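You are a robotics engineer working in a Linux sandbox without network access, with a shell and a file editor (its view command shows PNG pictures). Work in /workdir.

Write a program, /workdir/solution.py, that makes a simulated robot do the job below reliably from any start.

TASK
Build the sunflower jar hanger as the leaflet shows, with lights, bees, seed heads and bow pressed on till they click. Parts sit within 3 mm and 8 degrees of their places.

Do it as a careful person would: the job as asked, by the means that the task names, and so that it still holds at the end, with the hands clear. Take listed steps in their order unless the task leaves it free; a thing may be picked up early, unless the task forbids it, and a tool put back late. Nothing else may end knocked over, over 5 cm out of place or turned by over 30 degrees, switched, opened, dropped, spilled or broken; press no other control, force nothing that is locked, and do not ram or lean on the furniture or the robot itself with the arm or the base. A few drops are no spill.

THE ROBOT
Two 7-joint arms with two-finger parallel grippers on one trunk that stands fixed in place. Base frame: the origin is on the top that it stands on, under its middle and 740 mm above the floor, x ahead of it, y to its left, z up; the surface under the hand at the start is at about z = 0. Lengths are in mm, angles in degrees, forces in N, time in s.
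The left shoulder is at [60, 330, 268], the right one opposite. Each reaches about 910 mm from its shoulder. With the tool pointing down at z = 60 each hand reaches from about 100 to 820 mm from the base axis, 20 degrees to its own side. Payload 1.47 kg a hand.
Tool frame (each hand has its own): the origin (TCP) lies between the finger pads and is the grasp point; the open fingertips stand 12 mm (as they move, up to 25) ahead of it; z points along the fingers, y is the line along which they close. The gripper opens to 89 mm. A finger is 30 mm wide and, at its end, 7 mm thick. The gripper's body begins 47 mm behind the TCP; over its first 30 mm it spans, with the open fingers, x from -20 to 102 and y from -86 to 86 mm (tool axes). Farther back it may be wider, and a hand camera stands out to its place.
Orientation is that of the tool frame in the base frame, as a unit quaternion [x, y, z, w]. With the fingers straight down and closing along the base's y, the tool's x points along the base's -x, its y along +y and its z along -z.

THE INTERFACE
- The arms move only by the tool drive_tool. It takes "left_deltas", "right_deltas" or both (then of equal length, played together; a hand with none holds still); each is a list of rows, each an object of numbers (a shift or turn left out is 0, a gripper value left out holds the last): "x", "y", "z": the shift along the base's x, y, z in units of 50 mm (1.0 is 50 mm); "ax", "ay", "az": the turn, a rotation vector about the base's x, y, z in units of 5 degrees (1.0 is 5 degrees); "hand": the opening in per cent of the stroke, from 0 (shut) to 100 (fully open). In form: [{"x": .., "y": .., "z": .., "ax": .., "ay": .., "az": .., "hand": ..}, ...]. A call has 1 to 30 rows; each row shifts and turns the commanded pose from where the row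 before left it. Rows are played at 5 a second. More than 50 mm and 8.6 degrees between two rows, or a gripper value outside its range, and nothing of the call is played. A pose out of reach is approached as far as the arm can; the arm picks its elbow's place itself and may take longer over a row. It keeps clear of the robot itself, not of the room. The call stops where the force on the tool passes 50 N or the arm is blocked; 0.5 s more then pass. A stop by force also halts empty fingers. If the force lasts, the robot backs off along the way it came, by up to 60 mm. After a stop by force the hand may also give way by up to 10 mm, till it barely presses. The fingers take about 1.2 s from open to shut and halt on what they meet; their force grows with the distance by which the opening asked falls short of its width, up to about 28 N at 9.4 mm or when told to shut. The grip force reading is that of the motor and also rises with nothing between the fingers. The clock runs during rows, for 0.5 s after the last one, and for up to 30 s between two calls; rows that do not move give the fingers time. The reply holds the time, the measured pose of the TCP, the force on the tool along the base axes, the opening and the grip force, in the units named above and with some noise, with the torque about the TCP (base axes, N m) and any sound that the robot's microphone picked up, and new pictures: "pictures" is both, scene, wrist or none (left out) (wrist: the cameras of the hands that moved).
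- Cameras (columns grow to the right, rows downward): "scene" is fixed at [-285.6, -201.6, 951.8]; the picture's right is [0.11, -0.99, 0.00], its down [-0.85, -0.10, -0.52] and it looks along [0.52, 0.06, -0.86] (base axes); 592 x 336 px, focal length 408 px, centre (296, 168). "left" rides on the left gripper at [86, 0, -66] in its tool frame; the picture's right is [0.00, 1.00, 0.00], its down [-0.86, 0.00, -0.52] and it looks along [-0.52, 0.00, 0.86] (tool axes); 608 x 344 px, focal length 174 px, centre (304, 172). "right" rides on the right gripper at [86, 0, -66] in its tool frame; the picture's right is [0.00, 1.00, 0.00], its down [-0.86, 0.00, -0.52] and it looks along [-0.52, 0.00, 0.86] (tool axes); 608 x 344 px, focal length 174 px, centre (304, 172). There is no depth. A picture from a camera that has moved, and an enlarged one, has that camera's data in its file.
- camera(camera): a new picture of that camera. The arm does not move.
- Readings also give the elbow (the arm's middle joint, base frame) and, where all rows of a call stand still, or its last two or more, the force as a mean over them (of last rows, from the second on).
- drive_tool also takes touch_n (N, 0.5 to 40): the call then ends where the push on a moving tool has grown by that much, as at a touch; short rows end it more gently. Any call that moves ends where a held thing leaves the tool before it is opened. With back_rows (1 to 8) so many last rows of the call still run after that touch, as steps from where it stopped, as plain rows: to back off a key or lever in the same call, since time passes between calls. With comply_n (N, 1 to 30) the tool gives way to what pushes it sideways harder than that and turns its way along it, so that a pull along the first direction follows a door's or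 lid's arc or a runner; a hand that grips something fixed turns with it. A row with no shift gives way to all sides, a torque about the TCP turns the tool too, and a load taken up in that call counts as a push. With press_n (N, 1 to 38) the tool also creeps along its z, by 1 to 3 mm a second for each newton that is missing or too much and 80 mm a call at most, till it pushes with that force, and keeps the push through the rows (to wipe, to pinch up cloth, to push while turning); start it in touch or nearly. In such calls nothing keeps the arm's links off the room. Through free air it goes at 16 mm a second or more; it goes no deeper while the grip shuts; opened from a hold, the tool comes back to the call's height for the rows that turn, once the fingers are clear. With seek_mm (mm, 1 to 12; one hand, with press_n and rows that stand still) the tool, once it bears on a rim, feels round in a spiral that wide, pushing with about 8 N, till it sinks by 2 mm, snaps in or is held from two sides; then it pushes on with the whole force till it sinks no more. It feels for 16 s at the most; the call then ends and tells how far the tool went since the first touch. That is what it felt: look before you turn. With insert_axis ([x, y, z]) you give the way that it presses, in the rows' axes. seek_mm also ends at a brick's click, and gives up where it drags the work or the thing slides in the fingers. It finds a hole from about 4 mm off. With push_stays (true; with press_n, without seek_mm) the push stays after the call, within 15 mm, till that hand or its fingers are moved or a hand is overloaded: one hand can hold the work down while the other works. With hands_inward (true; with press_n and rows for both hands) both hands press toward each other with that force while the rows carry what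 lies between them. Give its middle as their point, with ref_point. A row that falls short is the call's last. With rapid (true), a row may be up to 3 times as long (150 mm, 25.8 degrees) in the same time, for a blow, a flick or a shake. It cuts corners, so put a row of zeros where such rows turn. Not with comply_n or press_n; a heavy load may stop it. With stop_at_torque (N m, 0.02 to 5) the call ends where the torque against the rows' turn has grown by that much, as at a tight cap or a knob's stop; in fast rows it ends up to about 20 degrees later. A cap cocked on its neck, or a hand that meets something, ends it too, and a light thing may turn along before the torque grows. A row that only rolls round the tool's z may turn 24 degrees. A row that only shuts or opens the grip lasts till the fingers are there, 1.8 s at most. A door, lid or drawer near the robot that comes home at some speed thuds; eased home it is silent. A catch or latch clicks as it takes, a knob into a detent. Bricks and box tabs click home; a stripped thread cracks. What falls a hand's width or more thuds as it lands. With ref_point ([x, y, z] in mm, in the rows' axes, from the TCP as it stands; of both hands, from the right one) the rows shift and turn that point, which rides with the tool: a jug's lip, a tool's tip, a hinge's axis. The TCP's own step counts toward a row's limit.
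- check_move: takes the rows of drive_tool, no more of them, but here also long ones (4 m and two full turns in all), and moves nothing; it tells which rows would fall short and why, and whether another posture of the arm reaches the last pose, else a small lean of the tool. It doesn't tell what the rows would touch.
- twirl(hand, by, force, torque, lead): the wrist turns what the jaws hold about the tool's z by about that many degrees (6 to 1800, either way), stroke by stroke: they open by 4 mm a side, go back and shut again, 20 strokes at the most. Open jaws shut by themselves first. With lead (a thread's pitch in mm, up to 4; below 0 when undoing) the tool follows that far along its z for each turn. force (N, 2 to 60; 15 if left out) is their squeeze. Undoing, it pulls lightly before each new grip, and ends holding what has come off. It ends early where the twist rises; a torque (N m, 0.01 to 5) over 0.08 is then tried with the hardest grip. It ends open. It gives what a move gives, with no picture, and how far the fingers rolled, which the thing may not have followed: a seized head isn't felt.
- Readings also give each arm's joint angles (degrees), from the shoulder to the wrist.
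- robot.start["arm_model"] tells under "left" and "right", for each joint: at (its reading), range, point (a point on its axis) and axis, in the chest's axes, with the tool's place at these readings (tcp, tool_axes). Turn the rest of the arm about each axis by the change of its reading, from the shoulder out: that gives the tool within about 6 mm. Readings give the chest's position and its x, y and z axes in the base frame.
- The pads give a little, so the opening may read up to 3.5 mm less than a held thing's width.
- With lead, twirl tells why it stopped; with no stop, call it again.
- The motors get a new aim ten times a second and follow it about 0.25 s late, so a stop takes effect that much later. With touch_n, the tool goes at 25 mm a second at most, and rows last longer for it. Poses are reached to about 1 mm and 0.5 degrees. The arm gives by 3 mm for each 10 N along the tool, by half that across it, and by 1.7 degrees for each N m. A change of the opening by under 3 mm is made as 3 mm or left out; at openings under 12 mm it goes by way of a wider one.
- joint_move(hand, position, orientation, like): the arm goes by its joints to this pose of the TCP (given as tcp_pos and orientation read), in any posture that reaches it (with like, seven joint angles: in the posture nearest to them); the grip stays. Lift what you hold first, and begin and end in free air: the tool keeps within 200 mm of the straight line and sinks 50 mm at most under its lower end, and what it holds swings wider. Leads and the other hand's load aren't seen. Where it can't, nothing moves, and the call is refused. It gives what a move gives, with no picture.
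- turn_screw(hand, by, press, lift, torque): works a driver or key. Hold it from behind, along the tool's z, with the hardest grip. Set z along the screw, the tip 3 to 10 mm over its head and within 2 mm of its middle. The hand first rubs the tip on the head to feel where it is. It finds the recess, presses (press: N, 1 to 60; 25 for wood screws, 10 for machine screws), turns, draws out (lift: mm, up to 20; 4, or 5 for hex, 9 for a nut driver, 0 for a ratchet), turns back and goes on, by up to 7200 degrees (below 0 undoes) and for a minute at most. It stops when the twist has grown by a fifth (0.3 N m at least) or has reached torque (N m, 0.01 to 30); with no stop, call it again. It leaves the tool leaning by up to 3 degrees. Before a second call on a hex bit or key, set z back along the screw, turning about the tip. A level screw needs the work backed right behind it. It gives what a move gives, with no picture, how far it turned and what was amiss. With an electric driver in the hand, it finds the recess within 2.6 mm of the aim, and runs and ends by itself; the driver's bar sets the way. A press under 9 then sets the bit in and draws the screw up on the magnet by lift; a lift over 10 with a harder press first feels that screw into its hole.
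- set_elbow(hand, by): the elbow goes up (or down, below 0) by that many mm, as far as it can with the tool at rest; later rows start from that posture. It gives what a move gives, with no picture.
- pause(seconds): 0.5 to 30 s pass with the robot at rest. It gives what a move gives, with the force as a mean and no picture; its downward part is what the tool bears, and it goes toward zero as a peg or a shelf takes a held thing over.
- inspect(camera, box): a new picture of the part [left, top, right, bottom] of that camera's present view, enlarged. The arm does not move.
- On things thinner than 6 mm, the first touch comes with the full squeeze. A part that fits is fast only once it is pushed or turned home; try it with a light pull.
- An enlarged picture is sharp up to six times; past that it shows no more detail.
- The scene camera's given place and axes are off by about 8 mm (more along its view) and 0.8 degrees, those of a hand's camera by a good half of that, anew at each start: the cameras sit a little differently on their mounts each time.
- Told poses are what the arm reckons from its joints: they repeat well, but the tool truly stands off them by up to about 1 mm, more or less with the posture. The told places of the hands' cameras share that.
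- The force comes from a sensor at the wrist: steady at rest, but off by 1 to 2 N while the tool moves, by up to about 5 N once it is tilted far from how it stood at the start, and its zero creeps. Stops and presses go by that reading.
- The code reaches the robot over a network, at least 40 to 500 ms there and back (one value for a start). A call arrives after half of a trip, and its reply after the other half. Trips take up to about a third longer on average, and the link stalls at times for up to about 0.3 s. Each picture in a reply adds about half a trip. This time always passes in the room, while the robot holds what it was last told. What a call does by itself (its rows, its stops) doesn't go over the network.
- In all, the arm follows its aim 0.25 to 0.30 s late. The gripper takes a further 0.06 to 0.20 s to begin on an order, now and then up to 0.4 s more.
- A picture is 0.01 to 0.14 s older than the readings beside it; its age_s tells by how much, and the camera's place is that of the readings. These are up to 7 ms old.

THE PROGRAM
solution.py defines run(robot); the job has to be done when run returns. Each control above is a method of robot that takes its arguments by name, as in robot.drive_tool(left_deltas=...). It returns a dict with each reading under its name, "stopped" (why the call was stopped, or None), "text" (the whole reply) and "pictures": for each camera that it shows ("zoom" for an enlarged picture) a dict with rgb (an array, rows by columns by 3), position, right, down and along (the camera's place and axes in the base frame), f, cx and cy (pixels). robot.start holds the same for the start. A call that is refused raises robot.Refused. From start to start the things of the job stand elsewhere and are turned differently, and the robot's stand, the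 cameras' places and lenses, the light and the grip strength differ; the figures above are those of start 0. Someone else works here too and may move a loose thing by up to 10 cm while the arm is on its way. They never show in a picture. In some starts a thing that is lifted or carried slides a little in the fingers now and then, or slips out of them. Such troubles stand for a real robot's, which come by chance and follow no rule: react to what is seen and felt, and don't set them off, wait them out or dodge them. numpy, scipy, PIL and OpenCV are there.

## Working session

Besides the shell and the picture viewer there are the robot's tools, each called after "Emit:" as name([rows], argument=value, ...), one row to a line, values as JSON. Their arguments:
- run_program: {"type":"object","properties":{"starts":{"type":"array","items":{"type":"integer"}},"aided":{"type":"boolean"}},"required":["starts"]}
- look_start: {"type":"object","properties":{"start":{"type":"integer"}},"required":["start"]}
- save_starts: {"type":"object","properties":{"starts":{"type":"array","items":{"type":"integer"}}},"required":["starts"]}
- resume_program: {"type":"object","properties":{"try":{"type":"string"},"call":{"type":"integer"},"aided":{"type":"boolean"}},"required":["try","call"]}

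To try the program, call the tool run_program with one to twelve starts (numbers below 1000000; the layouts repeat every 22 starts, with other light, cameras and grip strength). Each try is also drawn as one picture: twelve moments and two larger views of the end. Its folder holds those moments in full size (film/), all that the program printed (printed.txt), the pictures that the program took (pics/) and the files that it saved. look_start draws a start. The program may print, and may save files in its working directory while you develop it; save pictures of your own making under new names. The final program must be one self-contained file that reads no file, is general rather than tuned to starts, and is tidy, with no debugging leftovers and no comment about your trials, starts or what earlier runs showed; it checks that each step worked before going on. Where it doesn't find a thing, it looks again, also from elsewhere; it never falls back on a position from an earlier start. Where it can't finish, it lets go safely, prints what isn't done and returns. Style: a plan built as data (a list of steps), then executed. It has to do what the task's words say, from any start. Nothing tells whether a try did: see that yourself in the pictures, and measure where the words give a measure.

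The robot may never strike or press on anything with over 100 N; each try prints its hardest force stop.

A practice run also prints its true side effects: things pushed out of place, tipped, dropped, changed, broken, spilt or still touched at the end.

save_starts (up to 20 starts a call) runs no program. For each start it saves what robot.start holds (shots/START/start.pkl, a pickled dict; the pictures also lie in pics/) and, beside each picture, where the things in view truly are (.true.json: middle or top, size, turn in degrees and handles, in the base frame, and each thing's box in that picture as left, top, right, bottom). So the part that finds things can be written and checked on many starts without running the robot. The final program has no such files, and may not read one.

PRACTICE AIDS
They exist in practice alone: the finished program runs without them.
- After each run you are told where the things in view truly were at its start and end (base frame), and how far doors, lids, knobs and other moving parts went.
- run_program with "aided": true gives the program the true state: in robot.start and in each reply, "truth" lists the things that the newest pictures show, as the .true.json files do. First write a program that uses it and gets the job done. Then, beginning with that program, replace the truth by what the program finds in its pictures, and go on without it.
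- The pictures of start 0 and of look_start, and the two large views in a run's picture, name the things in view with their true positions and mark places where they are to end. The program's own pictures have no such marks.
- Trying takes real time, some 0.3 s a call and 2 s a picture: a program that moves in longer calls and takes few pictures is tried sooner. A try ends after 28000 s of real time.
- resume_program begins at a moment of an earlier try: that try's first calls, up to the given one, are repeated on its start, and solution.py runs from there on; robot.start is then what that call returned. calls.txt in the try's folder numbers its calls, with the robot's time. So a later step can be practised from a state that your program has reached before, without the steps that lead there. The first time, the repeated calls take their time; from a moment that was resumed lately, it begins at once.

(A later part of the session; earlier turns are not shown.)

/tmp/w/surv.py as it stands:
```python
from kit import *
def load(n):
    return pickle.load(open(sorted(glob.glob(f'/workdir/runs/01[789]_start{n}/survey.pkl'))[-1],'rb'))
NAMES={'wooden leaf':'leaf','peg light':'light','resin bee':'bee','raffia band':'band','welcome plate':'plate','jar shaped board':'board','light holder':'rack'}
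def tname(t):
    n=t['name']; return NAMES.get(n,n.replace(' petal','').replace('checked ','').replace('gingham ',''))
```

```bash
cd /workdir; cat dev/sumr.py; cat dev/dbg.py; cat dev/lows.py
```

```text
import sys,glob,re
for d in sorted(glob.glob(f'/workdir/runs/{sys.argv[1]}_start*')):
    L=open(d+'/trace.txt').read().split('\n'); step=''; out=[]; last=None
    for l in L:
        m=re.match(r'\[(\d+) (\d+)s\] +(.*)',l)
        if not m:
            if l.strip(): out.append(l[:100])
            continue
        t=m[3]
        if t.startswith('STEP'): step=t[5:t.index(' real')]; low=0
        if t.startswith('TROUBLE'):
            if t==last: out[-1]+='+'
            else: out.append(f'{m[1]} {step}: {t.split(" ",2)[2][:70]}')
            last=t
        if t.startswith('lower F 4'):
            low+=1
            if low==3: out.append(f'{m[1]} {step}: 3+ lowerings')
        if t.startswith('PRESS') and 'clicks 0' in t: out.append(f'{m[1]} {t}')
        if t.startswith(('CHECK','sits')) and 'False' in t: out.append(f'{m[1]} {t[:90]}')
        if t.startswith('PRINT') and (':' not in t or 'Not done' in t or 'Stopped' in t): out.append(t[6:70])
        if t.startswith('END'): out.append(f'{m[2]}s {t}')
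    print(d[14:],' | '.join(out))
"dev wrapper: trace.txt, ov/*.jpg overlays, pics pickles, worker states"
from kit import *
from surv import tname
import main, traceback, io
OBJ={}
for k in [BOARD,*LOOSE_KINDS]:
    OBJ['k'+k.name]=k
    for i,h in enumerate(k.holds): OBJ[f'h{i}{k.name}']=h
for s in PLAN: OBJ['s'+s.name]=s
IDS={id(v):k for k,v in OBJ.items()}
class P(pickle.Pickler):
    def persistent_id(s,o): return IDS.get(id(o))
class U(pickle.Unpickler):
    def persistent_load(s,k): return OBJ[k]
def dump(o,f): P(open(f,'wb')).dump(o)
def undump(f): return U(open(f,'rb')).load()
def r1(a,n=1): return np.round(np.asarray(a,float),n).tolist()
def instrument(robot,resume=None):
    R=Logged(robot); out=open('trace.txt','w'); os.makedirs('ov',exist_ok=True); os.makedirs('st',exist_ok=True); S=dict(w=None,fits=[],t0=time.time())
    def tr(*a): print(f"[{R.n} {S['w'].reading.get('t',0):.0f}s]",*a,file=out,flush=True)
    def wrapm(cls,name,before=None,after=None):
        old=getattr(cls,name)
        def f(self,*a,**k):
            S['w']=self; c0=time.process_time(); ctx=before(self,*a,**k) if before else None
            try: r=old(self,*a,**k)
            except Trouble as e:
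                if after and name in('sight_held','sight_board'): save(name+'_FAIL')
                raise
            if after: after(self,r,ctx,time.process_time()-c0,*a,**k)
            return r
        setattr(cls,name,f)
    oldref=main.refine
    def refine(pictures,thing,*a,**k):
        r=oldref(pictures,thing,*a,**k); S['fits'].append((pictures,thing,r)); return r
    main.refine=refine
    def save(name,best=None):
        if not S['fits']: return 0
        pics,guess,(th,q)=best or max(S['fits'],key=lambda f:f[2][1]); p=pics[-1]
        im=overlay(p,[th],1,14); 
        if max(im.shape)<400: im=overlay(p,[th],400/max(im.shape),14)
        cv2.putText(im,'%d %s q%.2f'%(R.n,th.kind.name,q),(2,14),0,0.5,(0,0,255),1); cv2.imwrite(f'ov/{R.n:04d}_{name}.jpg',im)
        dump(dict(pics=[pack(p) for p in pics],guess=guess,thing=th,q=q,truth=list(R.truth.values()),board=S['w'].board.pose,held=S['w'].held),f'st/{R.n:04d}_{name}.pkl')
        return q
    def clear(s,*a,**k): S['fits']=[]; R.truth={}
    def truthof(th):
        c=[t for t in R.truth.values() if tname(t)==th.kind.name and 'centre' in t]
        if not c: return ''
        t=min(c,key=lambda t:norm(np.array(t['centre'])-th.middle)); return '' if norm(np.array(t['centre'])-th.middle)>40 else f"T{t['centre']} y{t['yaw']} tilt{t['tilt']} z{t['foot_top_z']}"
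    def desc(th): return f'{th.kind.name}@{r1(th.middle)} y{yaw_of(th.pose):.1f} l{lean_of(th.pose):.1f}'
    W=main.Worker
    wrapm(W,'get_bearings',after=lambda s,r,c,dt:tr('bearings leaflet',r1(s.leaflet[:2,3]),r1(yaw_of(s.leaflet)),desc(s.board),truthof(s.board),'cpu%.0f'%dt))
    def b_held(s,whole): clear(s); return s.held.tool.copy()
    wrapm(W,'sight_held',b_held,lambda s,r,c,dt,whole:tr('  held q%.2f'%save('held'),'n',len(S['fits']),'moved',r1(difference(inverse(c),inverse(s.held.tool))),'w',s.opening(s.held.hand),desc(r),truthof(r)))
    def b_board(s,*a,**k): clear(s); return s.board.pose.copy()
    wrapm(W,'sight_board',b_board,lambda s,r,c,dt,whole,near,*a:tr('  board q%.2f'%save('board'),'n',len(S['fits']),'moved',r1(apply(s.board.pose@inverse(c),near)-near),r1(difference(c,s.board.pose)[3:],2)))
    def b_stock(s,*a,**k): clear(s); S['map']=None; return list(s.things)
    oldthings=main.Map.things
    def things(self,others,*a):
        r=oldthings(self,others,*a); S['map']=(self,others,*r); return r
    main.Map.things=things
    def a_stock(s,r,old,dt,whole,middle,radius,*a,**k):
        if not S['map']: return tr('  stock nothing')
        m,others,th,unk=S['map']
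        tr('  stock',r1(middle[:2],0),radius,'cpu%.0f'%dt,'found',[f'{t.kind.name}{r1(t.middle[:2],0)}'+('' if t.lies_level else 'ASLANT') for t in th] if len(th)>2 else [desc(t)+' '+truthof(t) for t in th],'unk',len(unk),'known',len(s.things))
        im=np.clip(m.colours[...,::-1]*150,0,255).astype(np.uint8); im[m.seen==0]//=3; k=2 if radius<200 else 1; im=cv2.resize(im,None,fx=k,fy=k)
        for t in th:
            for a in edges(m.top,t.kind.shape,t.pose,2.5)[1]: cv2.circle(im,tuple(np.int32(((a+.5)*k-.5)*16)),8,(255,0,255),-1,cv2.LINE_AA,4)
            cv2.putText(im,t.kind.name,tuple(np.int32(m.top.project(t.middle)*k+[10,-20])),0,0.4,(255,0,0),1)
        for a in m.top.project(unk): cv2.circle(im,tuple(np.int32(a*k)),1,(0,0,255),-1)
        cv2.putText(im,'%d'%R.n,(2,14),0,0.5,(0,0,255),1); cv2.imwrite(f'ov/{R.n:04d}_stock.jpg',im)
        dump(dict(pics=[pack(m.picture)],middle=middle,radius=radius,others=others,found=th,truth=list(R.truth.values())),f'st/{R.n:04d}_stock.pkl')
    wrapm(W,'take_stock',b_stock,a_stock)
    def a_plan(s,t,c,dt,step): tr(' plan',step.name,'cpu%.0f'%dt,*([desc(t.thing),t.hand,'c%.1f'%t.cost,'tilt%.0f'%lean_of(t.thing.pose@t.tool),'open',t.opening,'ease',s.ease,'slant'*(t.slant>0),'' if t.spot is None else f'-> {r1(t.spot[:2,3],0)}'] if t else ['None']))
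    wrapm(W,'plan',after=a_plan)
    wrapm(W,'plan_press',after=lambda s,r,c,dt,*a:tr('  pressplan',r[0],'tilt%.0f'%lean_of(r[1]),'ease',s.ease))
    wrapm(W,'pick',after=lambda s,r,c,dt,t:tr('  picked w',s.opening(t.hand)))
    wrapm(W,'lower',after=lambda s,r,c,dt,hand,goal,force,*a:tr('  lower F',force,'left %.1f'%r,'off',r1(s.tool(hand)[:2,3]-goal[:2,3]),'F',r1(s.force(hand))))
    wrapm(W,'feel_in',after=lambda s,r,c,dt,step,hand,goal,w:tr('  in',r,'at',r1(s.tool(hand)[:3,3]-goal[:3,3])))
    wrapm(W,'slide_board',after=lambda s,r,c,dt,t,sh:tr('  SLID',r1(sh),desc(s.board),truthof(s.board)))
    wrapm(W,'press',after=lambda s,r,c,dt,*a:tr('  PRESS',a[0].name,r,'clicks',int(s.clicked),'maxF %.0f'%R.maxf),before=lambda s,*a:setattr(R,'maxf',0))
    def a_sits(s,ok,c,dt,step,guess,whole,within):
        q=save('sits' if s.held else 'check',S['fits'][-1]); seat=s.board.pose@step.seat; th=S['fits'][-1][2][0]
        rel=min((difference(np.eye(4),inverse(T)@th.pose) for T in step.kind.alike(seat)),key=lambda d:norm(d[3:]))
        tr('  sits' if s.held else '  CHECK',step.name,ok,'q%.2f'%q,'rel',r1(rel),desc(th),truthof(th))
    wrapm(W,'sits',clear,a_sits)
    def b_step(s,step):
        tr('STEP',step.name,'real %.0f'%(time.time()-S['t0'])); dump({k:v for k,v in s.__dict__.items() if k!='robot' and k!='reading'}|dict(reading={k:v for k,v in s.reading.items() if k not in('pictures','truth')}),f'st/{R.n:04d}_state.pkl')
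    wrapm(W,'carry_out',b_step)
    def b_rec(s,t):
        tr('TROUBLE',type(t).__name__,t,*([] if isinstance(t,Trouble) else traceback.format_exception(t))); dump({k:v for k,v in s.__dict__.items() if k!='robot' and k!='reading'}|dict(reading={k:v for k,v in s.reading.items() if k not in('pictures','truth')}),f'st/{R.n:04d}_trouble.pkl')
    wrapm(W,'recover',b_rec)
    if resume:
        def gb(self): S['w']=self; st=undump(resume); self.__dict__.update(st)
        W.get_bearings=gb
    main.print=lambda *a:(tr('PRINT',*a),'Not done' in a[0] and print(a[0][:60]))
    try: main.run(R)
    except Exception: traceback.print_exc(file=sys.stdout); traceback.print_exc(file=out)
    if S['w']: tr('END real %.0f'%(time.time()-S['t0']))
def restore(f):
    st=undump(f); w=main.Worker.__new__(main.Worker); w.__dict__.update(dict(ease=0.0,inserted_by=None,clicked=False)|st); return w
import sys,glob,re
from collections import defaultdict
R=defaultdict(list)
for run in sys.argv[1:]:
  for d in sorted(glob.glob(f'/workdir/runs/{run}_start*')):
    step=None; cur=[]; ins=False
    for l in open(d+'/trace.txt'):
        m=re.match(r'\[(\d+) (\d+)s\] +(.*)',l)
        if not m: continue
        t=m[3]
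        if t.startswith('STEP'):
            step=t[5:t.index(' real')]; cur=[]; R[step].append(cur)
        if t.startswith('board'): ins=True
        if t.startswith(('plan','sits')): ins=False
        if ins and t.startswith(('lower F 4','lower F 8')): cur.append(('+' if 'F 8 left' in t else '')+t.split()[4])
for k,v in R.items(): print(f'{k:18s}',' | '.join(' '.join(c) for c in v))
```

```bash
cd /workdir; grep -n "" runs/031_start10/trace.txt | sed -n '/STEP raffia/,$p' | cut -d: -f2- | cut -c1-260 | head -90
```

```text
[272 309s] STEP raffia band real 368
[272 309s]  plan raffia band cpu0 band@[250.7, 37.1, 5.7] y107.6 l0.0 left c0.8 tilt0 open 44 ease 0.0  
[278 315s]   stock [251.0, 37.0] 130.81539140043924 cpu1 found ['band@[250.5, 37.5, 5.7] y107.6 l0.0 T[250.0, 38.0, 6.0] y-72.0 tilt0 z[0.0, 11.0]', 'light@[199.3, 56.9, 6.2] y-179.6 l89.0 T[200.0, 57.0, 6.0] y93.0 tilt89 z[-2.0, 14.0]'] unk 0 known 17
[284 326s] PRINT raffia band: the part slipped out of the fingers
[284 326s] TROUBLE Dropped the part slipped out of the fingers
[299 333s]   stock [251.0, 30.0] 444.0 cpu7 found ['rack[383.0, 160.0]', 'band[252.0, 34.0]', 'bee[452.0, -2.0]', 'bow[279.0, 224.0]', 'bee[215.0, 174.0]', 'light[451.0, 160.0]', 'light[215.0, 293.0]', 'light[388.0, 324.0]', 'light[200.0, 57.0]', 'light[453.0,
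[299 333s]  plan raffia band cpu0 band@[251.5, 34.0, 5.7] y110.4 l0.0 left c1.1 tilt0 open 44 ease 0.0  
[305 347s]   stock [252.0, 34.0] 130.81539140043924 cpu1 found ['band@[250.9, 34.1, 5.7] y110.4 l0.0 T[251.0, 34.0, 6.0] y-70.0 tilt0 z[0.0, 11.0]', 'light@[198.8, 57.0, 6.2] y179.3 l89.0 T[200.0, 57.0, 6.0] y93.0 tilt89 z[-2.0, 14.0]'] unk 0 known 17
[311 358s]   picked w 31.6
[316 362s]   held q1.01 n 1 moved [-0.0, -0.2, 0.1, 0.0, -0.1, -0.3] w 31.6 band@[316.9, -63.2, 46.3] y86.4 l0.1 T[317.0, -63.0, 46.0] y-94.0 tilt0 z[41.0, 52.0]
[317 362s]   board q1.00 n 1 moved [0.1, 0.5, 0.1] [0.03, -0.03, -0.01]
[320 369s]   lower F 4 left 0.2 off [-0.0, -0.3] F [0.3, 0.1, -0.1]
[320 369s]   in True at [-0.0, -0.3, 0.2]
[323 370s]   sits raffia band True q0.88 rel [-0.5, -0.7, 0.0, -0.2, -0.0, 0.3] band@[317.8, -63.8, 17.7] y85.9 l0.2 T[318.0, -64.0, 18.0] y-94.0 tilt0 z[12.0, 23.0]
[329 376s]   board q0.97 n 1 moved [0.1, -0.3, -0.1] [-0.01, 0.0, 0.01]
[330 376s]   CHECK raffia band True q0.92 rel [0.3, 0.6, 0.8, 0.7, -0.1, 0.2] band@[317.9, -63.9, 18.4] y-94.1 l0.6 T[318.0, -64.0, 18.0] y-94.0 tilt0 z[12.0, 23.0]
[330 376s] STEP bee 1 real 431
[330 376s]  plan bee 1 cpu0 bee@[608.4, 85.0, 7.3] y-137.1 l0.0 left c1.2 tilt0 open 31 ease 0.0  
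[337 385s]   stock [608.0, 85.0] 71.0 cpu0 found ['bee@[607.5, 85.1, 7.3] y-137.7 l0.0 T[608.0, 86.0, 7.0] y42.0 tilt0 z[0.0, 15.0]'] unk 0 known 16
[343 395s]   picked w 18.8
[346 400s] PRINT bee 1: the part slipped out of the fingers
[346 400s] TROUBLE Dropped the part slipped out of the fingers
[364 410s]   stock [338.0, -122.0] 444.0 cpu7 found ['rack[383.0, 159.0]', 'large yellow ring[425.0, -531.0]', 'bow[279.0, 223.0]', 'bee[361.0, -125.0]', 'bee[215.0, 173.0]', 'light[215.0, 291.0]', 'light[450.0, 159.0]', 'bee[452.0, -2.0]', 'light[200.0, 57.0]
[364 410s]  plan bee 1 cpu1 bee@[451.9, -2.0, 7.3] y-104.2 l0.0 left c1.7 tilt0 open 31 ease 0.0  
[370 426s]   stock [452.0, -2.0] 71.0 cpu0 found ['bee@[451.9, -1.6, 7.3] y-104.7 l0.0 T[453.0, -1.0, 7.0] y76.0 tilt0 z[0.0, 15.0]'] unk 0 known 16
[376 435s] PRINT bee 1: the part slipped out of the fingers
[376 435s] TROUBLE Dropped the part slipped out of the fingers
[392 443s]   stock [431.0, -4.0] 444.0 cpu5 found ['rack[383.0, 160.0]ASLANT', 'bee[465.0, -31.0]', 'bee[360.0, -125.0]', 'light[450.0, 160.0]', 'light[199.0, 57.0]', 'light[388.0, 324.0]', 'light[453.0, 314.0]'] unk 0 known 16
[392 443s]  plan bee 1 cpu1 bee@[360.5, -125.4, 19.3] y-55.9 l0.0 left c1.9 tilt0 open 31 ease 0.0  
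[398 457s]   stock [360.0, -125.0] 71.0 cpu0 found ['bee@[360.8, -124.8, 19.3] y-56.2 l0.0 T[361.0, -125.0, 19.0] y124.0 tilt0 z[12.0, 27.0]'] unk 0 known 16
[404 467s]   picked w 18.8
[409 472s]   held q1.02 n 1 moved [-0.2, 0.0, 0.3, 0.0, 0.1, -0.8] w 18.8 bee@[325.9, -132.7, 36.3] y-93.2 l0.1 T[326.0, -133.0, 37.0] y87.0 tilt0 z[29.0, 44.0]
[410 472s]   board q0.92 n 1 moved [0.3, 0.5, -0.2] [-0.03, -0.05, -0.05]
[413 477s]   lower F 4 left 1.2 off [-0.2, -0.4] F [0.2, 0.2, 0.6]
[413 477s]   in True at [-0.2, -0.4, 1.2]
[416 478s]   sits bee 1 True q1.02 rel [0.6, -0.0, 1.4, -0.2, 0.0, 0.1] bee@[326.1, -133.5, 20.5] y-94.2 l0.2 T[326.0, -134.0, 21.0] y86.0 tilt0 z[13.0, 28.0]
[418 482s]   pressplan left tilt0 ease 0.0
[421 488s]   lower F 3 left 1.6 off [-0.2, -0.1] F [0.0, 0.2, 0.7]
[426 496s]   PRESS bee 1 left clicks 1 maxF 28
[430 499s]   board q0.93 n 1 moved [0.0, -0.1, 0.1] [0.02, 0.0, 0.04]
[431 499s]   CHECK bee 1 True q1.02 rel [0.1, -0.0, 0.1, 0.0, -0.1, 0.1] bee@[326.1, -133.1, 19.4] y-94.2 l0.2 T[326.0, -133.0, 20.0] y86.0 tilt0 z[12.0, 27.0]
[431 499s] STEP bee 2 real 550
[450 511s]   stock [26.0, -656.0] 444.0 cpu4 found ['large orange ring@[176.1, -743.9, 6.0] y17.9 l0.0 T[176.0, -742.0, 6.0] y121.0 tilt0 z[0.0, 12.0]', 'brown seed head@[243.9, -423.2, 6.0] y0.2 l0.0 T[243.0, -422.0, 6.0] y-114.0 tilt0 z[0.0, 12.0]'] unk 7023
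[450 511s]  plan bee 2 cpu0 bee@[465.1, -30.6, 7.3] y-88.4 l0.0 left c2.7 tilt0 open 31 ease 0.0  
[458 528s]   stock [465.0, -31.0] 71.0 cpu1 found [] unk 60 known 14
[458 528s] PRINT bee 2: the bee isn't where it was
[458 528s] TROUBLE Trouble the bee isn't where it was
[473 533s]   stock [460.0, -35.0] 444.0 cpu5 found ['rack[383.0, 159.0]', 'bee[465.0, -30.0]', 'bee[215.0, 174.0]', 'light[451.0, 160.0]', 'light[453.0, 313.0]'] unk 8 known 15
[473 533s]  plan bee 2 cpu0 bee@[464.7, -30.2, 7.4] y-87.2 l0.0 left c1.1 tilt0 open 31 ease 0.0  
[479 546s]   stock [465.0, -30.0] 71.0 cpu1 found [] unk 60 known 14
[479 546s] PRINT bee 2: the bee isn't where it was
[479 546s] TROUBLE Trouble the bee isn't where it was
[494 552s]   stock [460.0, -35.0] 444.0 cpu5 found ['bee[465.0, -30.0]', 'bow[279.0, 224.0]', 'bee[215.0, 174.0]', 'light[215.0, 292.0]', 'light[451.0, 160.0]', 'light[200.0, 57.0]'] unk 8 known 15
[494 552s]  plan bee 2 cpu0 bee@[464.6, -30.1, 7.4] y-86.9 l0.0 left c1.5 tilt0 open 31 ease 0.0  
[500 565s]   stock [465.0, -30.0] 71.0 cpu1 found [] unk 61 known 14
[500 565s] PRINT bee 2: the bee isn't where it was
[500 565s] TROUBLE Trouble the bee isn't where it was
[516 573s]   stock [460.0, -35.0] 444.0 cpu6 found ['rack[383.0, 159.0]', 'bee[465.0, -30.0]', 'bow[280.0, 224.0]', 'bee[215.0, 174.0]', 'light[215.0, 292.0]', 'light[451.0, 160.0]', 'light[453.0, 313.0]', 'light[200.0, 57.0]', 'light[389.0, 323.0]'] unk 8 kno
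[516 573s]  plan bee 2 cpu0 bee@[464.8, -30.0, 7.4] y-87.0 l0.0 left c1.2 tilt0 open 31 ease 0.0  
[522 588s]   stock [465.0, -30.0] 71.0 cpu1 found [] unk 61 known 14
[522 588s] PRINT bee 2: the bee isn't where it was
[522 588s] TROUBLE Trouble the bee isn't where it was
[537 594s]   stock [460.0, -35.0] 444.0 cpu4 found ['rack[383.0, 159.0]', 'bee[465.0, -30.0]', 'light[451.0, 160.0]', 'light[200.0, 57.0]', 'light[389.0, 324.0]', 'light[453.0, 314.0]'] unk 8 known 15
[537 594s]  plan bee 2 cpu0 bee@[464.7, -30.1, 7.4] y-87.1 l0.0 left c1.6 tilt0 open 31 ease 0.0  
[543 607s]   stock [465.0, -30.0] 71.0 cpu1 found [] unk 60 known 14
[543 607s] PRINT bee 2: the bee isn't where it was
[543 607s] TROUBLE Trouble the bee isn't where it was
[559 616s]   stock [460.0, -35.0] 444.0 cpu5 found ['rack[383.0, 159.0]', 'bee[465.0, -30.0]', 'bee[215.0, 174.0]', 'light[451.0, 160.0]', 'light[453.0, 314.0]'] unk 8 known 15
[559 616s]  plan bee 2 cpu0 bee@[464.7, -30.1, 7.4] y-86.7 l0.0 left c1.1 tilt0 open 31 ease 0.0  
[565 629s]   stock [465.0, -30.0] 71.0 cpu1 found [] unk 60 known 14
[565 629s] PRINT bee 2: the bee isn't where it was
[565 629s] TROUBLE Trouble the bee isn't where it was
[580 635s]   stock [460.0, -35.0] 444.0 cpu5 found ['bee[464.0, -30.0]', 'bow[279.0, 224.0]', 'bee[214.0, 174.0]', 'light[215.0, 292.0]', 'light[450.0, 160.0]', 'light[199.0, 57.0]'] unk 8 known 15
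[580 635s]  plan bee 2 cpu0 bee@[464.3, -30.0, 7.4] y-86.8 l0.0 left c1.6 tilt0 open 31 ease 0.0  
[586 648s]   stock [464.0, -30.0] 71.0 cpu1 found [] unk 57 known 14
[586 648s] PRINT bee 2: the bee isn't where it was
[586 648s] TROUBLE Trouble the bee isn't where it was
[602 656s]   stock [460.0, -35.0] 444.0 cpu7 found ['rack[383.0, 159.0]', 'bee[465.0, -30.0]', 'bow[279.0, 224.0]', 'bee[215.0, 174.0]', 'light[215.0, 292.0]', 'light[451.0, 160.0]', 'light[199.0, 57.0]', 'light[389.0, 324.0]', 'light[453.0, 314.0]'] unk 8 kno
[602 656s]  plan bee 2 cpu0 bee@[464.8, -30.0, 7.4] y-86.5 l0.0 left c1.2 tilt0 open 31 ease 0.0  
[608 671s]   stock [465.0, -30.0] 71.0 cpu1 found [] unk 58 known 14
[608 671s] PRINT bee 2: the bee isn't where it was
[608 671s] TROUBLE Trouble the bee isn't where it was
[623 677s]   stock [460.0, -35.0] 444.0 cpu5 found ['rack[383.0, 159.0]', 'bee[465.0, -30.0]', 'light[451.0, 160.0]', 'light[199.0, 57.0]', 'light[389.0, 324.0]', 'light[453.0, 314.0]'] unk 9 known 15
[623 677s]  plan bee 2 cpu0 bee@[464.8, -30.3, 7.4] y-86.7 l0.0 left c1.6 tilt0 open 31 ease 0.0  
[629 690s]   stock [465.0, -30.0] 71.0 cpu1 found [] unk 60 known 14
[629 690s] PRINT bee 2: the bee isn't where it was
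[629 690s] TROUBLE Trouble the bee isn't where it was
[645 699s]   stock [460.0, -35.0] 444.0 cpu5 found ['rack[383.0, 160.0]', 'bee[465.0, -30.0]', 'bee[214.0, 174.0]', 'light[451.0, 160.0]', 'light[453.0, 314.0]'] unk 8 known 15
[645 699s]  plan bee 2 cpu0 bee@[464.6, -30.0, 7.4] y-86.8 l0.0 left c1.1 tilt0 open 31 ease 0.0  
[651 713s]   stock [465.0, -30.0] 71.0 cpu1 found [] unk 60 known 14
```

```bash
cd /workdir; cat dev/src/00_head.py dev/src/10_shapes.py
```

```text
"""Build the sunflower jar hanger as the leaflet shows.

Lengths are in mm, angles in degrees; poses are 4 x 4 matrices in the base frame.
"""
import heapq
from contextlib import suppress
from dataclasses import dataclass, field, replace
from functools import cache, cached_property

import cv2
import numpy as np
from scipy.optimize import minimize
from scipy.spatial import ConvexHull, cKDTree
from scipy.spatial.transform import Rotation


class Trouble(Exception):
    """Something didn't go as planned; the message says what."""


class Dropped(Trouble):
    """What a hand held is no longer in it."""


class Refusal(Trouble):
    """The robot wouldn't carry out a call."""


MISHAPS = (Trouble, ValueError, cv2.error)  # a picture that shows nothing useful may break a calculation, too


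# ---------------------------------------------------------------- geometry

UP = np.array([0.0, 0.0, 1.0])


def about(axis, degrees):
    """Rotation matrices about the x, y or z axis (0, 1, 2)."""
    angle = np.radians(degrees)
    i, j = (axis + 1) % 3, (axis + 2) % 3
    R = np.zeros(np.shape(angle) + (3, 3))
    R[..., axis, axis] = 1
    R[..., i, i] = R[..., j, j] = np.cos(angle)
    R[..., j, i] = np.sin(angle)
    R[..., i, j] = -R[..., j, i]
    return R


def pose(position=(0, 0, 0), R=np.eye(3)):
    T = np.eye(4)
    T[:3, :3], T[:3, 3] = R, position
    return T


def flat(x=0.0, y=0.0, z=0.0, yaw=0.0):
    return pose((x, y, z), about(2, yaw))


def twist(v):
    """The pose of a shift v[:3] and a rotation vector v[3:]."""
    return pose(v[:3], Rotation.from_rotvec(v[3:], degrees=True).as_matrix())


def inverse(T):
    return np.linalg.inv(T)


def apply(T, points):
    return np.asarray(points, float) @ np.swapaxes(T[..., :3, :3], -1, -2) + (
        T[:3, 3] if T.ndim == 2 else T[..., None, :3, 3])


def raised(T, by, slant=0.0):
    """The pose that much higher; with a slant, a leaning tool is drawn back along its fingers, too."""
    T = flat(z=by) @ T
    T[..., :2, 3] -= slant * by * T[..., :2, 2]
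    return T


def difference(A, B):
    """Shift and rotation vector that lead from A to B, in the base's axes."""
    turn = B[..., :3, :3] @ np.swapaxes(A[..., :3, :3], -1, -2)
    return np.concatenate([B[..., :3, 3] - A[..., :3, 3],
                           Rotation.from_matrix(turn).as_rotvec(degrees=True)], -1)


def apart(A, B):
    """Distance and angle between two poses."""
    d = difference(A, B)
    return norm(d[..., :3]), norm(d[..., 3:])


def norm(v):
    return np.linalg.norm(v, axis=-1)


def unit(v):
    return v / np.maximum(norm(v), 1e-9)[..., None]


def wrap(degrees, period=360.0):
    return (degrees + period / 2) % period - period / 2


def yaw_of(T):
    return np.degrees(np.arctan2(T[1, 0], T[0, 0]))


def levelled(T):
    """The nearest pose that stands upright on the table."""
    return flat(*T[:2, 3], 0, yaw_of(T))


def lean_of(T):
    """The angle between a pose's z axis and the vertical line."""
    return np.degrees(np.arccos(np.minimum(np.abs(T[..., 2, 2]), 1)))


def downward(yaw, tilt=0.0):
    """Tool axes with the camera facing along yaw and the fingers leaning that way by tilt."""
    return about(2, yaw) @ about(1, 180.0 - tilt)
# ---------------------------------------------------------------- what the things look like

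# Paints: colour as a share of the table's, the least and most that light and shade make of it, and its scatter.
PAINTS = {
    "table": (1.0, 1.0, 1.0, 0.5, 1.5, 0.045), "white": (1.16, 1.17, 1.19, 0.5, 1.2, 0.06),
    "black": (0.29, 0.28, 0.29, 0.3, 1.4, 0.07), "check": (0.5, 0.5, 0.5, 0.2, 1.5, 0.07),
    "hole": (0.25, 0.25, 0.25, 0.0, 1.4, 0.12), "blue": (0.69, 0.92, 1.0, 0.3, 1.25, 0.07),
    "green": (0.44, 0.65, 0.39, 0.25, 1.6, 0.06), "red": (0.72, 0.29, 0.32, 0.3, 1.6, 0.07),
    "brown": (0.56, 0.36, 0.27, 0.3, 1.3, 0.06), "raffia": (0.72, 0.49, 0.35, 0.4, 1.4, 0.06),
    "orange": (1.1, 0.68, 0.24, 0.4, 1.55, 0.07), "yellow": (1.14, 0.95, 0.29, 0.4, 1.5, 0.08),
    "honey": (1.3, 1.0, 0.54, 0.6, 1.2, 0.1), "pink": (1.31, 1.21, 1.15, 0.65, 1.15, 0.08),
    "ochre": (1.09, 0.84, 0.27, 0.45, 1.25, 0.1), "gold": (0.91, 0.72, 0.44, 0.45, 1.25, 0.07),
    "cream": (1.2, 1.1, 0.8, 0.55, 1.2, 0.08), "wood": (1.0, 0.86, 0.68, 0.45, 1.3, 0.07),
    "brass": (0.55, 0.52, 0.25, 0.4, 1.6, 0.12)}
PALETTE = np.array(list(PAINTS.values()), np.float32)


def oval(rx, ry=None, at=(0, 0), count=28):
    angles = np.linspace(0, 2 * np.pi, count, endpoint=False)
    return np.c_[rx * np.cos(angles), (ry or rx) * np.sin(angles)] + at


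def rounded(x0, x1, half, r):
    """A rectangle with rounded corners."""
    arcs = [np.roll(oval(r, count=48), -12 * k, 0)[:13] + corner for k, corner in enumerate(
        [(x1 - r, half - r), (x0 + r, half - r), (x0 + r, r - half), (x1 - r, r - half)])]
    return np.vstack([np.r_[np.linspace(arcs[k - 1][-1], arcs[k][0], 10)[1:-1], arcs[k]] for k in range(4)])


def level(outline, z):
    return np.c_[outline, np.full(len(outline), float(z))]


def turned(outline, degrees):
    return outline @ about(2, degrees)[:2, :2].T


def slab(outline, z0, z1, paint, layer=0, side=None):
    """The sides and the top face of a flat convex body."""
    return [(np.vstack([level(outline, z0), level(outline, z1)]), side or paint, layer),
            (level(outline, z1), paint, layer + 1)]


def lathe(profile, paint, layer=0, at=(0, 0)):
    """A round body, given by radii and heights."""
    return [(np.vstack([level(oval(r, at=at), z) for r, z in profile]), paint, layer)]


def spots(places, radius, z, paint, layer):
    return [(level(oval(radius, at=at), z), paint, layer) for at in places]


class Shape:
    """A thing as convex pieces (points, paint, layer); a later layer covers an earlier one."""

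    def __init__(self, pieces):
        self.pieces = pieces
        self.points = np.vstack([piece[0] for piece in pieces])
        self.first = np.cumsum([0] + [len(piece[0]) for piece in pieces])
        self.middles = np.array([(piece[0].min(0) + piece[0].max(0)) / 2 for piece in pieces])
        self.paints = np.array([list(PAINTS).index(piece[1]) for piece in pieces] + [-1])
        self.layers = np.array([piece[2] for piece in pieces] + [-1])
        self.radius, self.height = norm(self.points[:, :2]).max(), self.points[:, 2].max()
        self.outline = ConvexHull(self.points[:, :2])
        self.area = self.outline.volume

    def above(self, z):
        """The shape without what lies under that height."""
        return Shape([(np.maximum(points, [-np.inf, -np.inf, z]), paint, layer) for points, paint, layer in self.pieces])

    @cached_property
    def cloud(self):
        """Points that cover the thing from above and from the sides."""
        rows = []
        for points, _, _ in self.pieces:
            low, high = points.min(0), points.max(0)
            hull = ConvexHull(points[:, :2])
            grid = np.mgrid[low[0]:high[0]:3, low[1]:high[1]:3].reshape(2, -1).T
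            rows.append(level(grid[(grid @ hull.equations[:, :2].T + hull.equations[:, 2]).max(1) < 0], high[2]))
            rows += [level(points[hull.vertices, :2], z) for z in np.arange(high[2], low[2], -6)]
        rows = np.vstack(rows)
        return rows[np.unique(np.round(rows / 2), axis=0, return_index=True)[1]]


def leaf_shape():
    x = np.linspace(-29.7, 29.7, 21)
    y = np.sqrt(40.75 ** 2 - x ** 2) - 27.9
    return Shape(slab(np.vstack([np.c_[x, y], np.c_[x, -y]]), 0, 9, "green") + spots([(-12, 0), (12, 0)], 3, 9, "hole", 2))


def plate_shape():
    outline = np.vstack([turned(oval(2.0, at=(28.7, 0), count=24)[[-2, -1, 0, 1, 2]], 30 + 60 * k) for k in range(6)])
    dots = [(-16.2, 6.3), (-16.2, -13.0), (6.8, -19.0), (10.0, 0.0)]
    return Shape(slab(outline, 0, 9, "honey", side="raffia") + spots(dots, 5.7, 9, "pink", 2)
                 + spots([(-21, -9), (-21, 9)], 2.4, 9, "hole", 3))


def band_shape():
    return Shape(slab(rounded(-16, 16, 75, 5.3), 0.3, 11, "raffia") + spots([(0, -42), (0, 42)], 3.45, 11, "hole", 2))


def ring_shape(radius, paint):
    petal = radius * np.array([[0, 0], [0.7605, -0.1736], [0.9, -0.1], [1, 0], [0.9, 0.1], [0.7605, 0.1736]])
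    pieces = [piece for k in range(14) for piece in slab(turned(petal, k * 360 / 14), 0, 3, paint)]
    return Shape(pieces + slab(oval(12), 3, 12, paint, 2) + spots([(0, 0)], 3.4, 12, "hole", 4))


def head_shape(radius, paint):
    return Shape(lathe([(radius, 0), (radius, 9.3), (radius - 3, 12)], paint))


def bee_shape():
    cuts, pieces = [-16, -10.55, -7.1, -3.85, 3.9, 7.45, 11.55, 16], []
    for k, ends in enumerate(zip(cuts, cuts[1:])):
        rim = np.vstack([np.sqrt(1 - (x / 16) ** 2) * oval(8.4, 5)[:15] @ [[0, 1, 0], [0, 0, 1]] + [x, 0, 9]
                         for x in np.linspace(*ends, 7)])
        pieces.append((np.vstack([rim, rim * [1, 1, 0]]), ("black", "ochre")[k % 2], 0))
    wing = turned(oval(7.5, 3.65), 28) + (1, 4.8)
    return Shape(pieces + [(np.vstack([level(wing, 13.5), level(wing, 14.7)]) * [1, side, 1], "white", 1) for side in (-1, 1)])


def light_shape():
    dome = [(6.55 * np.cos(a), 27.6 + 6.55 * np.sin(a)) for a in np.linspace(0, 1.5, 6)]
    return Shape(lathe([(5.1, 0), (6, 1.2), (6, 23.8)], "white") + lathe([(6.35, 23.8)] + dome, "cream"))


def bow_shape():
    along = np.array([0.04, 0.2, 0.4, 0.6, 0.75, 0.87, 0.95, 0.99, 1])
    half, top = 11.8 - 5.4 * (1 - along) ** 1.7, 6.6 * np.sqrt(1 - (2 * along ** 1.62 - 1) ** 2)
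    loop = np.vstack([np.c_[a * half, 6.15 + 22.85 * along, 7.8 + b * top] for a in (-1, 1) for b in (-1, 1)])
    pieces = [(np.array([[6.5, 2, 3.6], [5, 8.7, 3.6], [27.1, 19, 2.9], point]), "check", 0)
              for point in ([28.1, 27.4, 2.9], [35.1, 15.8, 2.9])]
    for k, x in enumerate(range(-15, 15, 5)):
        stripe = loop[np.tile(half, 4) > min(abs(x), abs(x + 5))]
        pieces.append((np.clip(stripe, [x, 0, 0], [x + 5, 50, 50]), ("check", "black")[k % 2], 1 + (0 < k < 5)))
    return Shape([(cloth * [1, side, 1], paint, layer) for cloth, paint, layer in pieces for side in (-1, 1)]
                 + lathe([(8, 0), (8, 12.4), (5.05, 16.3)], "gold", 2) + spots([(0, 0)], 5.05, 16.3, "gold", 3))


BOARD_TOP = 12.0
LIGHT_HOLES = [(-56, 84), (36, 91), (136, 80), (-24, -86), (72, -88)]
BAND_PINS = [(-139, 42), (-139, -42)]
PLATE_PINS = [(-103, -43), (-103, -61)]
BEE_PINS = [(-70, 14), (-22, -40), (134, -76)]
LEAF_PLACES = [(68, 64, 20), (124, 22, 62), (34, -58, 15)]
POSTS = {"large": (2, 36), "small": (90, -32)}


def board_shape():
    def pin(at, radius, top, paint, foot=BOARD_TOP):
        return lathe([(radius, foot), (radius, top - 1.2), (radius - 0.8, top)], paint, 4, at)

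    body, neck = rounded(-112.3, 160, 105, 37), rounded(-160, -90, 70, 6.5)
    pieces = slab(body, 0, BOARD_TOP, "blue") + slab(neck, 0, BOARD_TOP, "blue")
    pieces += spots(LIGHT_HOLES, 6, BOARD_TOP, "hole", 2)
    pieces += pin(BAND_PINS[0], 3, 29, "wood") + pin(BAND_PINS[1], 3, 23, "wood")
    for at in PLATE_PINS + BEE_PINS:
        pieces += pin(at, 1.85, 20.7 if at in PLATE_PINS else 17.3, "brass")
    for x, y, yaw in LEAF_PLACES:
        for at in turned(np.array([[-12, 0], [12, 0]]), yaw) + (x, y):
            pieces += pin(at, 2.45, 20.8, "wood")
    for at in POSTS.values():
        pieces += slab(oval(14, at=at), BOARD_TOP, 22, "wood", 2) + pin(at, 3, 53, "wood", 22)
    return Shape(pieces)


def rack_shape():
    return Shape(slab(rounded(-20, 20, 90, 3), 0, 16, "wood") + spots([(0, y) for y in range(-72, 73, 36)], 6.5, 16, "hole", 2))


def fingertip(opening):
    """How far the fingertips stand ahead of the TCP."""
    return np.sqrt(55.0 ** 2 - (opening / 2 - 8.5) ** 2) - 29.8


UPRIGHT = np.eye(4)
# Further grips for where there is little room: the tool's tilt, the share of the play used, and mm higher up.
CRAMPED_GRIPS = ([(tilt, 0, 0) for tilt in (7, -7, 20, -21, 35, -35, 44, -52)] + [(0, 0, 3), (14, 0, 2), (-14, 0, 2)]
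                 + [(tilt, aside, 0) for tilt in (0, 8, -8) for aside in (0.6, -0.6, 1, -1)])


@dataclass(eq=False)
class Hold:
    """A way to grip a thing that rests on a level surface."""
    width: float
    jaws: tuple  # yaws of the hand
    band: tuple  # heights between which the pads bear on it
    at: tuple = (0.0, 0.0)
    tilts: tuple = (0, 14, -14, 27, -28, -42)
    rest: np.ndarray = field(default_factory=lambda: UPRIGHT)
    yields: float = 0.0  # by how much it may be squashed
    play: float = 10.0  # how far the pads may stand off the middle
    cost: float = 0.0

    def suits(self, opening):
        """Whether shut fingers that stand this far apart may be holding it."""
        return self.width - 7 - self.yields < opening < self.width + 3

    @cache
    def tools(self, cramped=False):
        """The tool's poses, in the thing's frame."""
        x, z = np.mgrid[-15:16, 0:38].reshape(2, -1)
        tools = []
        for tilt, aside, higher in [(tilt, 0, 0) for tilt in self.tilts] + CRAMPED_GRIPS * bool(cramped):
            for R in (downward(yaw, tilt) for yaw in self.jaws):
                pad = np.c_[x, 0 * x, fingertip(self.width) - z] @ R.T
                height = self.band[0] + higher - pad[:, 2].min()
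                bearing = pad[pad[:, 2] + height < self.band[1], :2].mean(0) + aside * self.play * R[:2, 0]
                tools.append(inverse(self.rest) @ pose((*(self.at - bearing), height), R))
        return np.array(tools)


@dataclass(eq=False)
class Kind:
    """A sort of thing, and how it is recognised and handled."""
    name: str
    shape: Shape
    turns: int  # into how many like sectors it falls about its upright axis; 0 if it is round
    clear: float  # share of its edges that a good picture shows
    holds: tuple = ()
    guesses: int = 1  # how many turns of it look much alike
    deck: float = 0.0  # height of its top, if other things can lie on it

    @cached_property
    def rests(self):
        """The ways in which it may lie on a level surface."""
        return list({id(rest): rest for rest in [UPRIGHT, *(hold.rest for hold in self.holds)]}.values())

    def yaws(self, step):
        """Turns that differ in looks, about step degrees apart."""
        period = 360 / self.turns if self.turns else step
        return np.linspace(0, period, max(round(period / step), 1), endpoint=False)

    def alike(self, T):
        """The poses in which it would lie just as in T."""
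        return np.array([T @ flat(yaw=yaw) for yaw in np.linspace(0, 360, self.turns or 12, endpoint=False)])


AROUND = tuple(range(0, 360, 30))
LYING = flat(z=6.2) @ pose(R=about(1, 89.0)) @ flat(z=-27.5)
BOARD = Kind("board", board_shape(), 1, 0.72, (Hold(28, AROUND, (14, 22), POSTS["large"]),), 2, BOARD_TOP)
RACK = Kind("rack", rack_shape(), 2, 0.72, deck=16)
LEAF = Kind("leaf", leaf_shape(), 2, 0.9, (Hold(26, (0, 180), (1.8, 9), play=18), Hold(60, (90, 270), (1.8, 9), cost=4)))
PLATE = Kind("plate", plate_shape(), 1, 0.78, (Hold(54, tuple(range(30, 360, 60)), (1.8, 9)),), 6, deck=9)
BAND = Kind("band", band_shape(), 2, 0.85, (Hold(32, (90, 270), (1.8, 11), play=40),), deck=11)
BEE = Kind("bee", bee_shape(), 1, 0.77, (
    Hold(19, (0, 180), (1.8, 14), play=13), Hold(31, (65, 90, 115, 245, 270, 295), (1.8, 12), cost=4)), 4)
LIGHT = Kind("light", light_shape(), 0, 0.66, (
    Hold(13, AROUND, (14, 32)),
    Hold(13, (0, 180), (1.2, 12.4), (-3.8, 0), (25, 22, 0, -25, -45, -65), LYING),
    Hold(34, (90, 270), (1.2, 12.4), (-10.5, 0), (0, 25, -25, -45, -60), LYING, cost=2)), 18)
RINGS = {(size, paint): Kind(f"{size} {paint} ring", ring_shape(radius, paint), 14, 0.77,
                             (Hold(24, tuple(np.arange(14) * 360 / 14), (4.6, 12)),))
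         for size, paint, radius in [("large", "orange", 47.6), ("large", "yellow", 39.7),
                                     ("small", "orange", 35.7), ("small", "yellow", 28.7)]}
HEADS = {size: Kind(f"{paint} seed head", head_shape(radius, paint), 0, 0.93, (Hold(2 * radius, AROUND, (1.8, 9.3)),))
         for size, paint, radius in [("large", "red", 18), ("small", "brown", 14.1)]}
BOW = Kind("bow", bow_shape(), 1, 0.62, (
    Hold(20, (90, 270), (6, 14), yields=7), Hold(58, (0, 180), (4, 12), (-4, 0), yields=10, cost=4)), 6)
LOOSE_KINDS = [RACK, LEAF, PLATE, BAND, BEE, LIGHT, BOW, *RINGS.values(), *HEADS.values()]


@dataclass(eq=False)
class Thing:
    kind: Kind
    pose: np.ndarray

    @property
    def points(self):
        return apply(self.pose, self.kind.shape.points)

    @property
    def cloud(self):
        return apply(self.pose, self.kind.shape.cloud)

    @property
    def middle(self):
        points = self.points
        return (points.min(0) + points.max(0)) / 2

    @property
    def rest(self):
        """The way of lying that is nearest to its pose."""
        return max(self.kind.rests, key=lambda rest: rest[2, :3] @ self.pose[2, :3])

    @property
    def lies_level(self):
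        return self.rest[2, :3] @ self.pose[2, :3] > 0.999

    def covers(self, point):
        """Whether the point lies over or under the thing."""
        sides = self.kind.shape.outline.equations
        return (sides[:, :2] @ apply(inverse(self.pose), point)[:2] + sides[:, 2]).max() < 0

    def bears(self, other):
        """Whether the other thing lies on this one."""
        return other.middle[2] > self.middle[2] + 4 and self.covers(other.middle)
```

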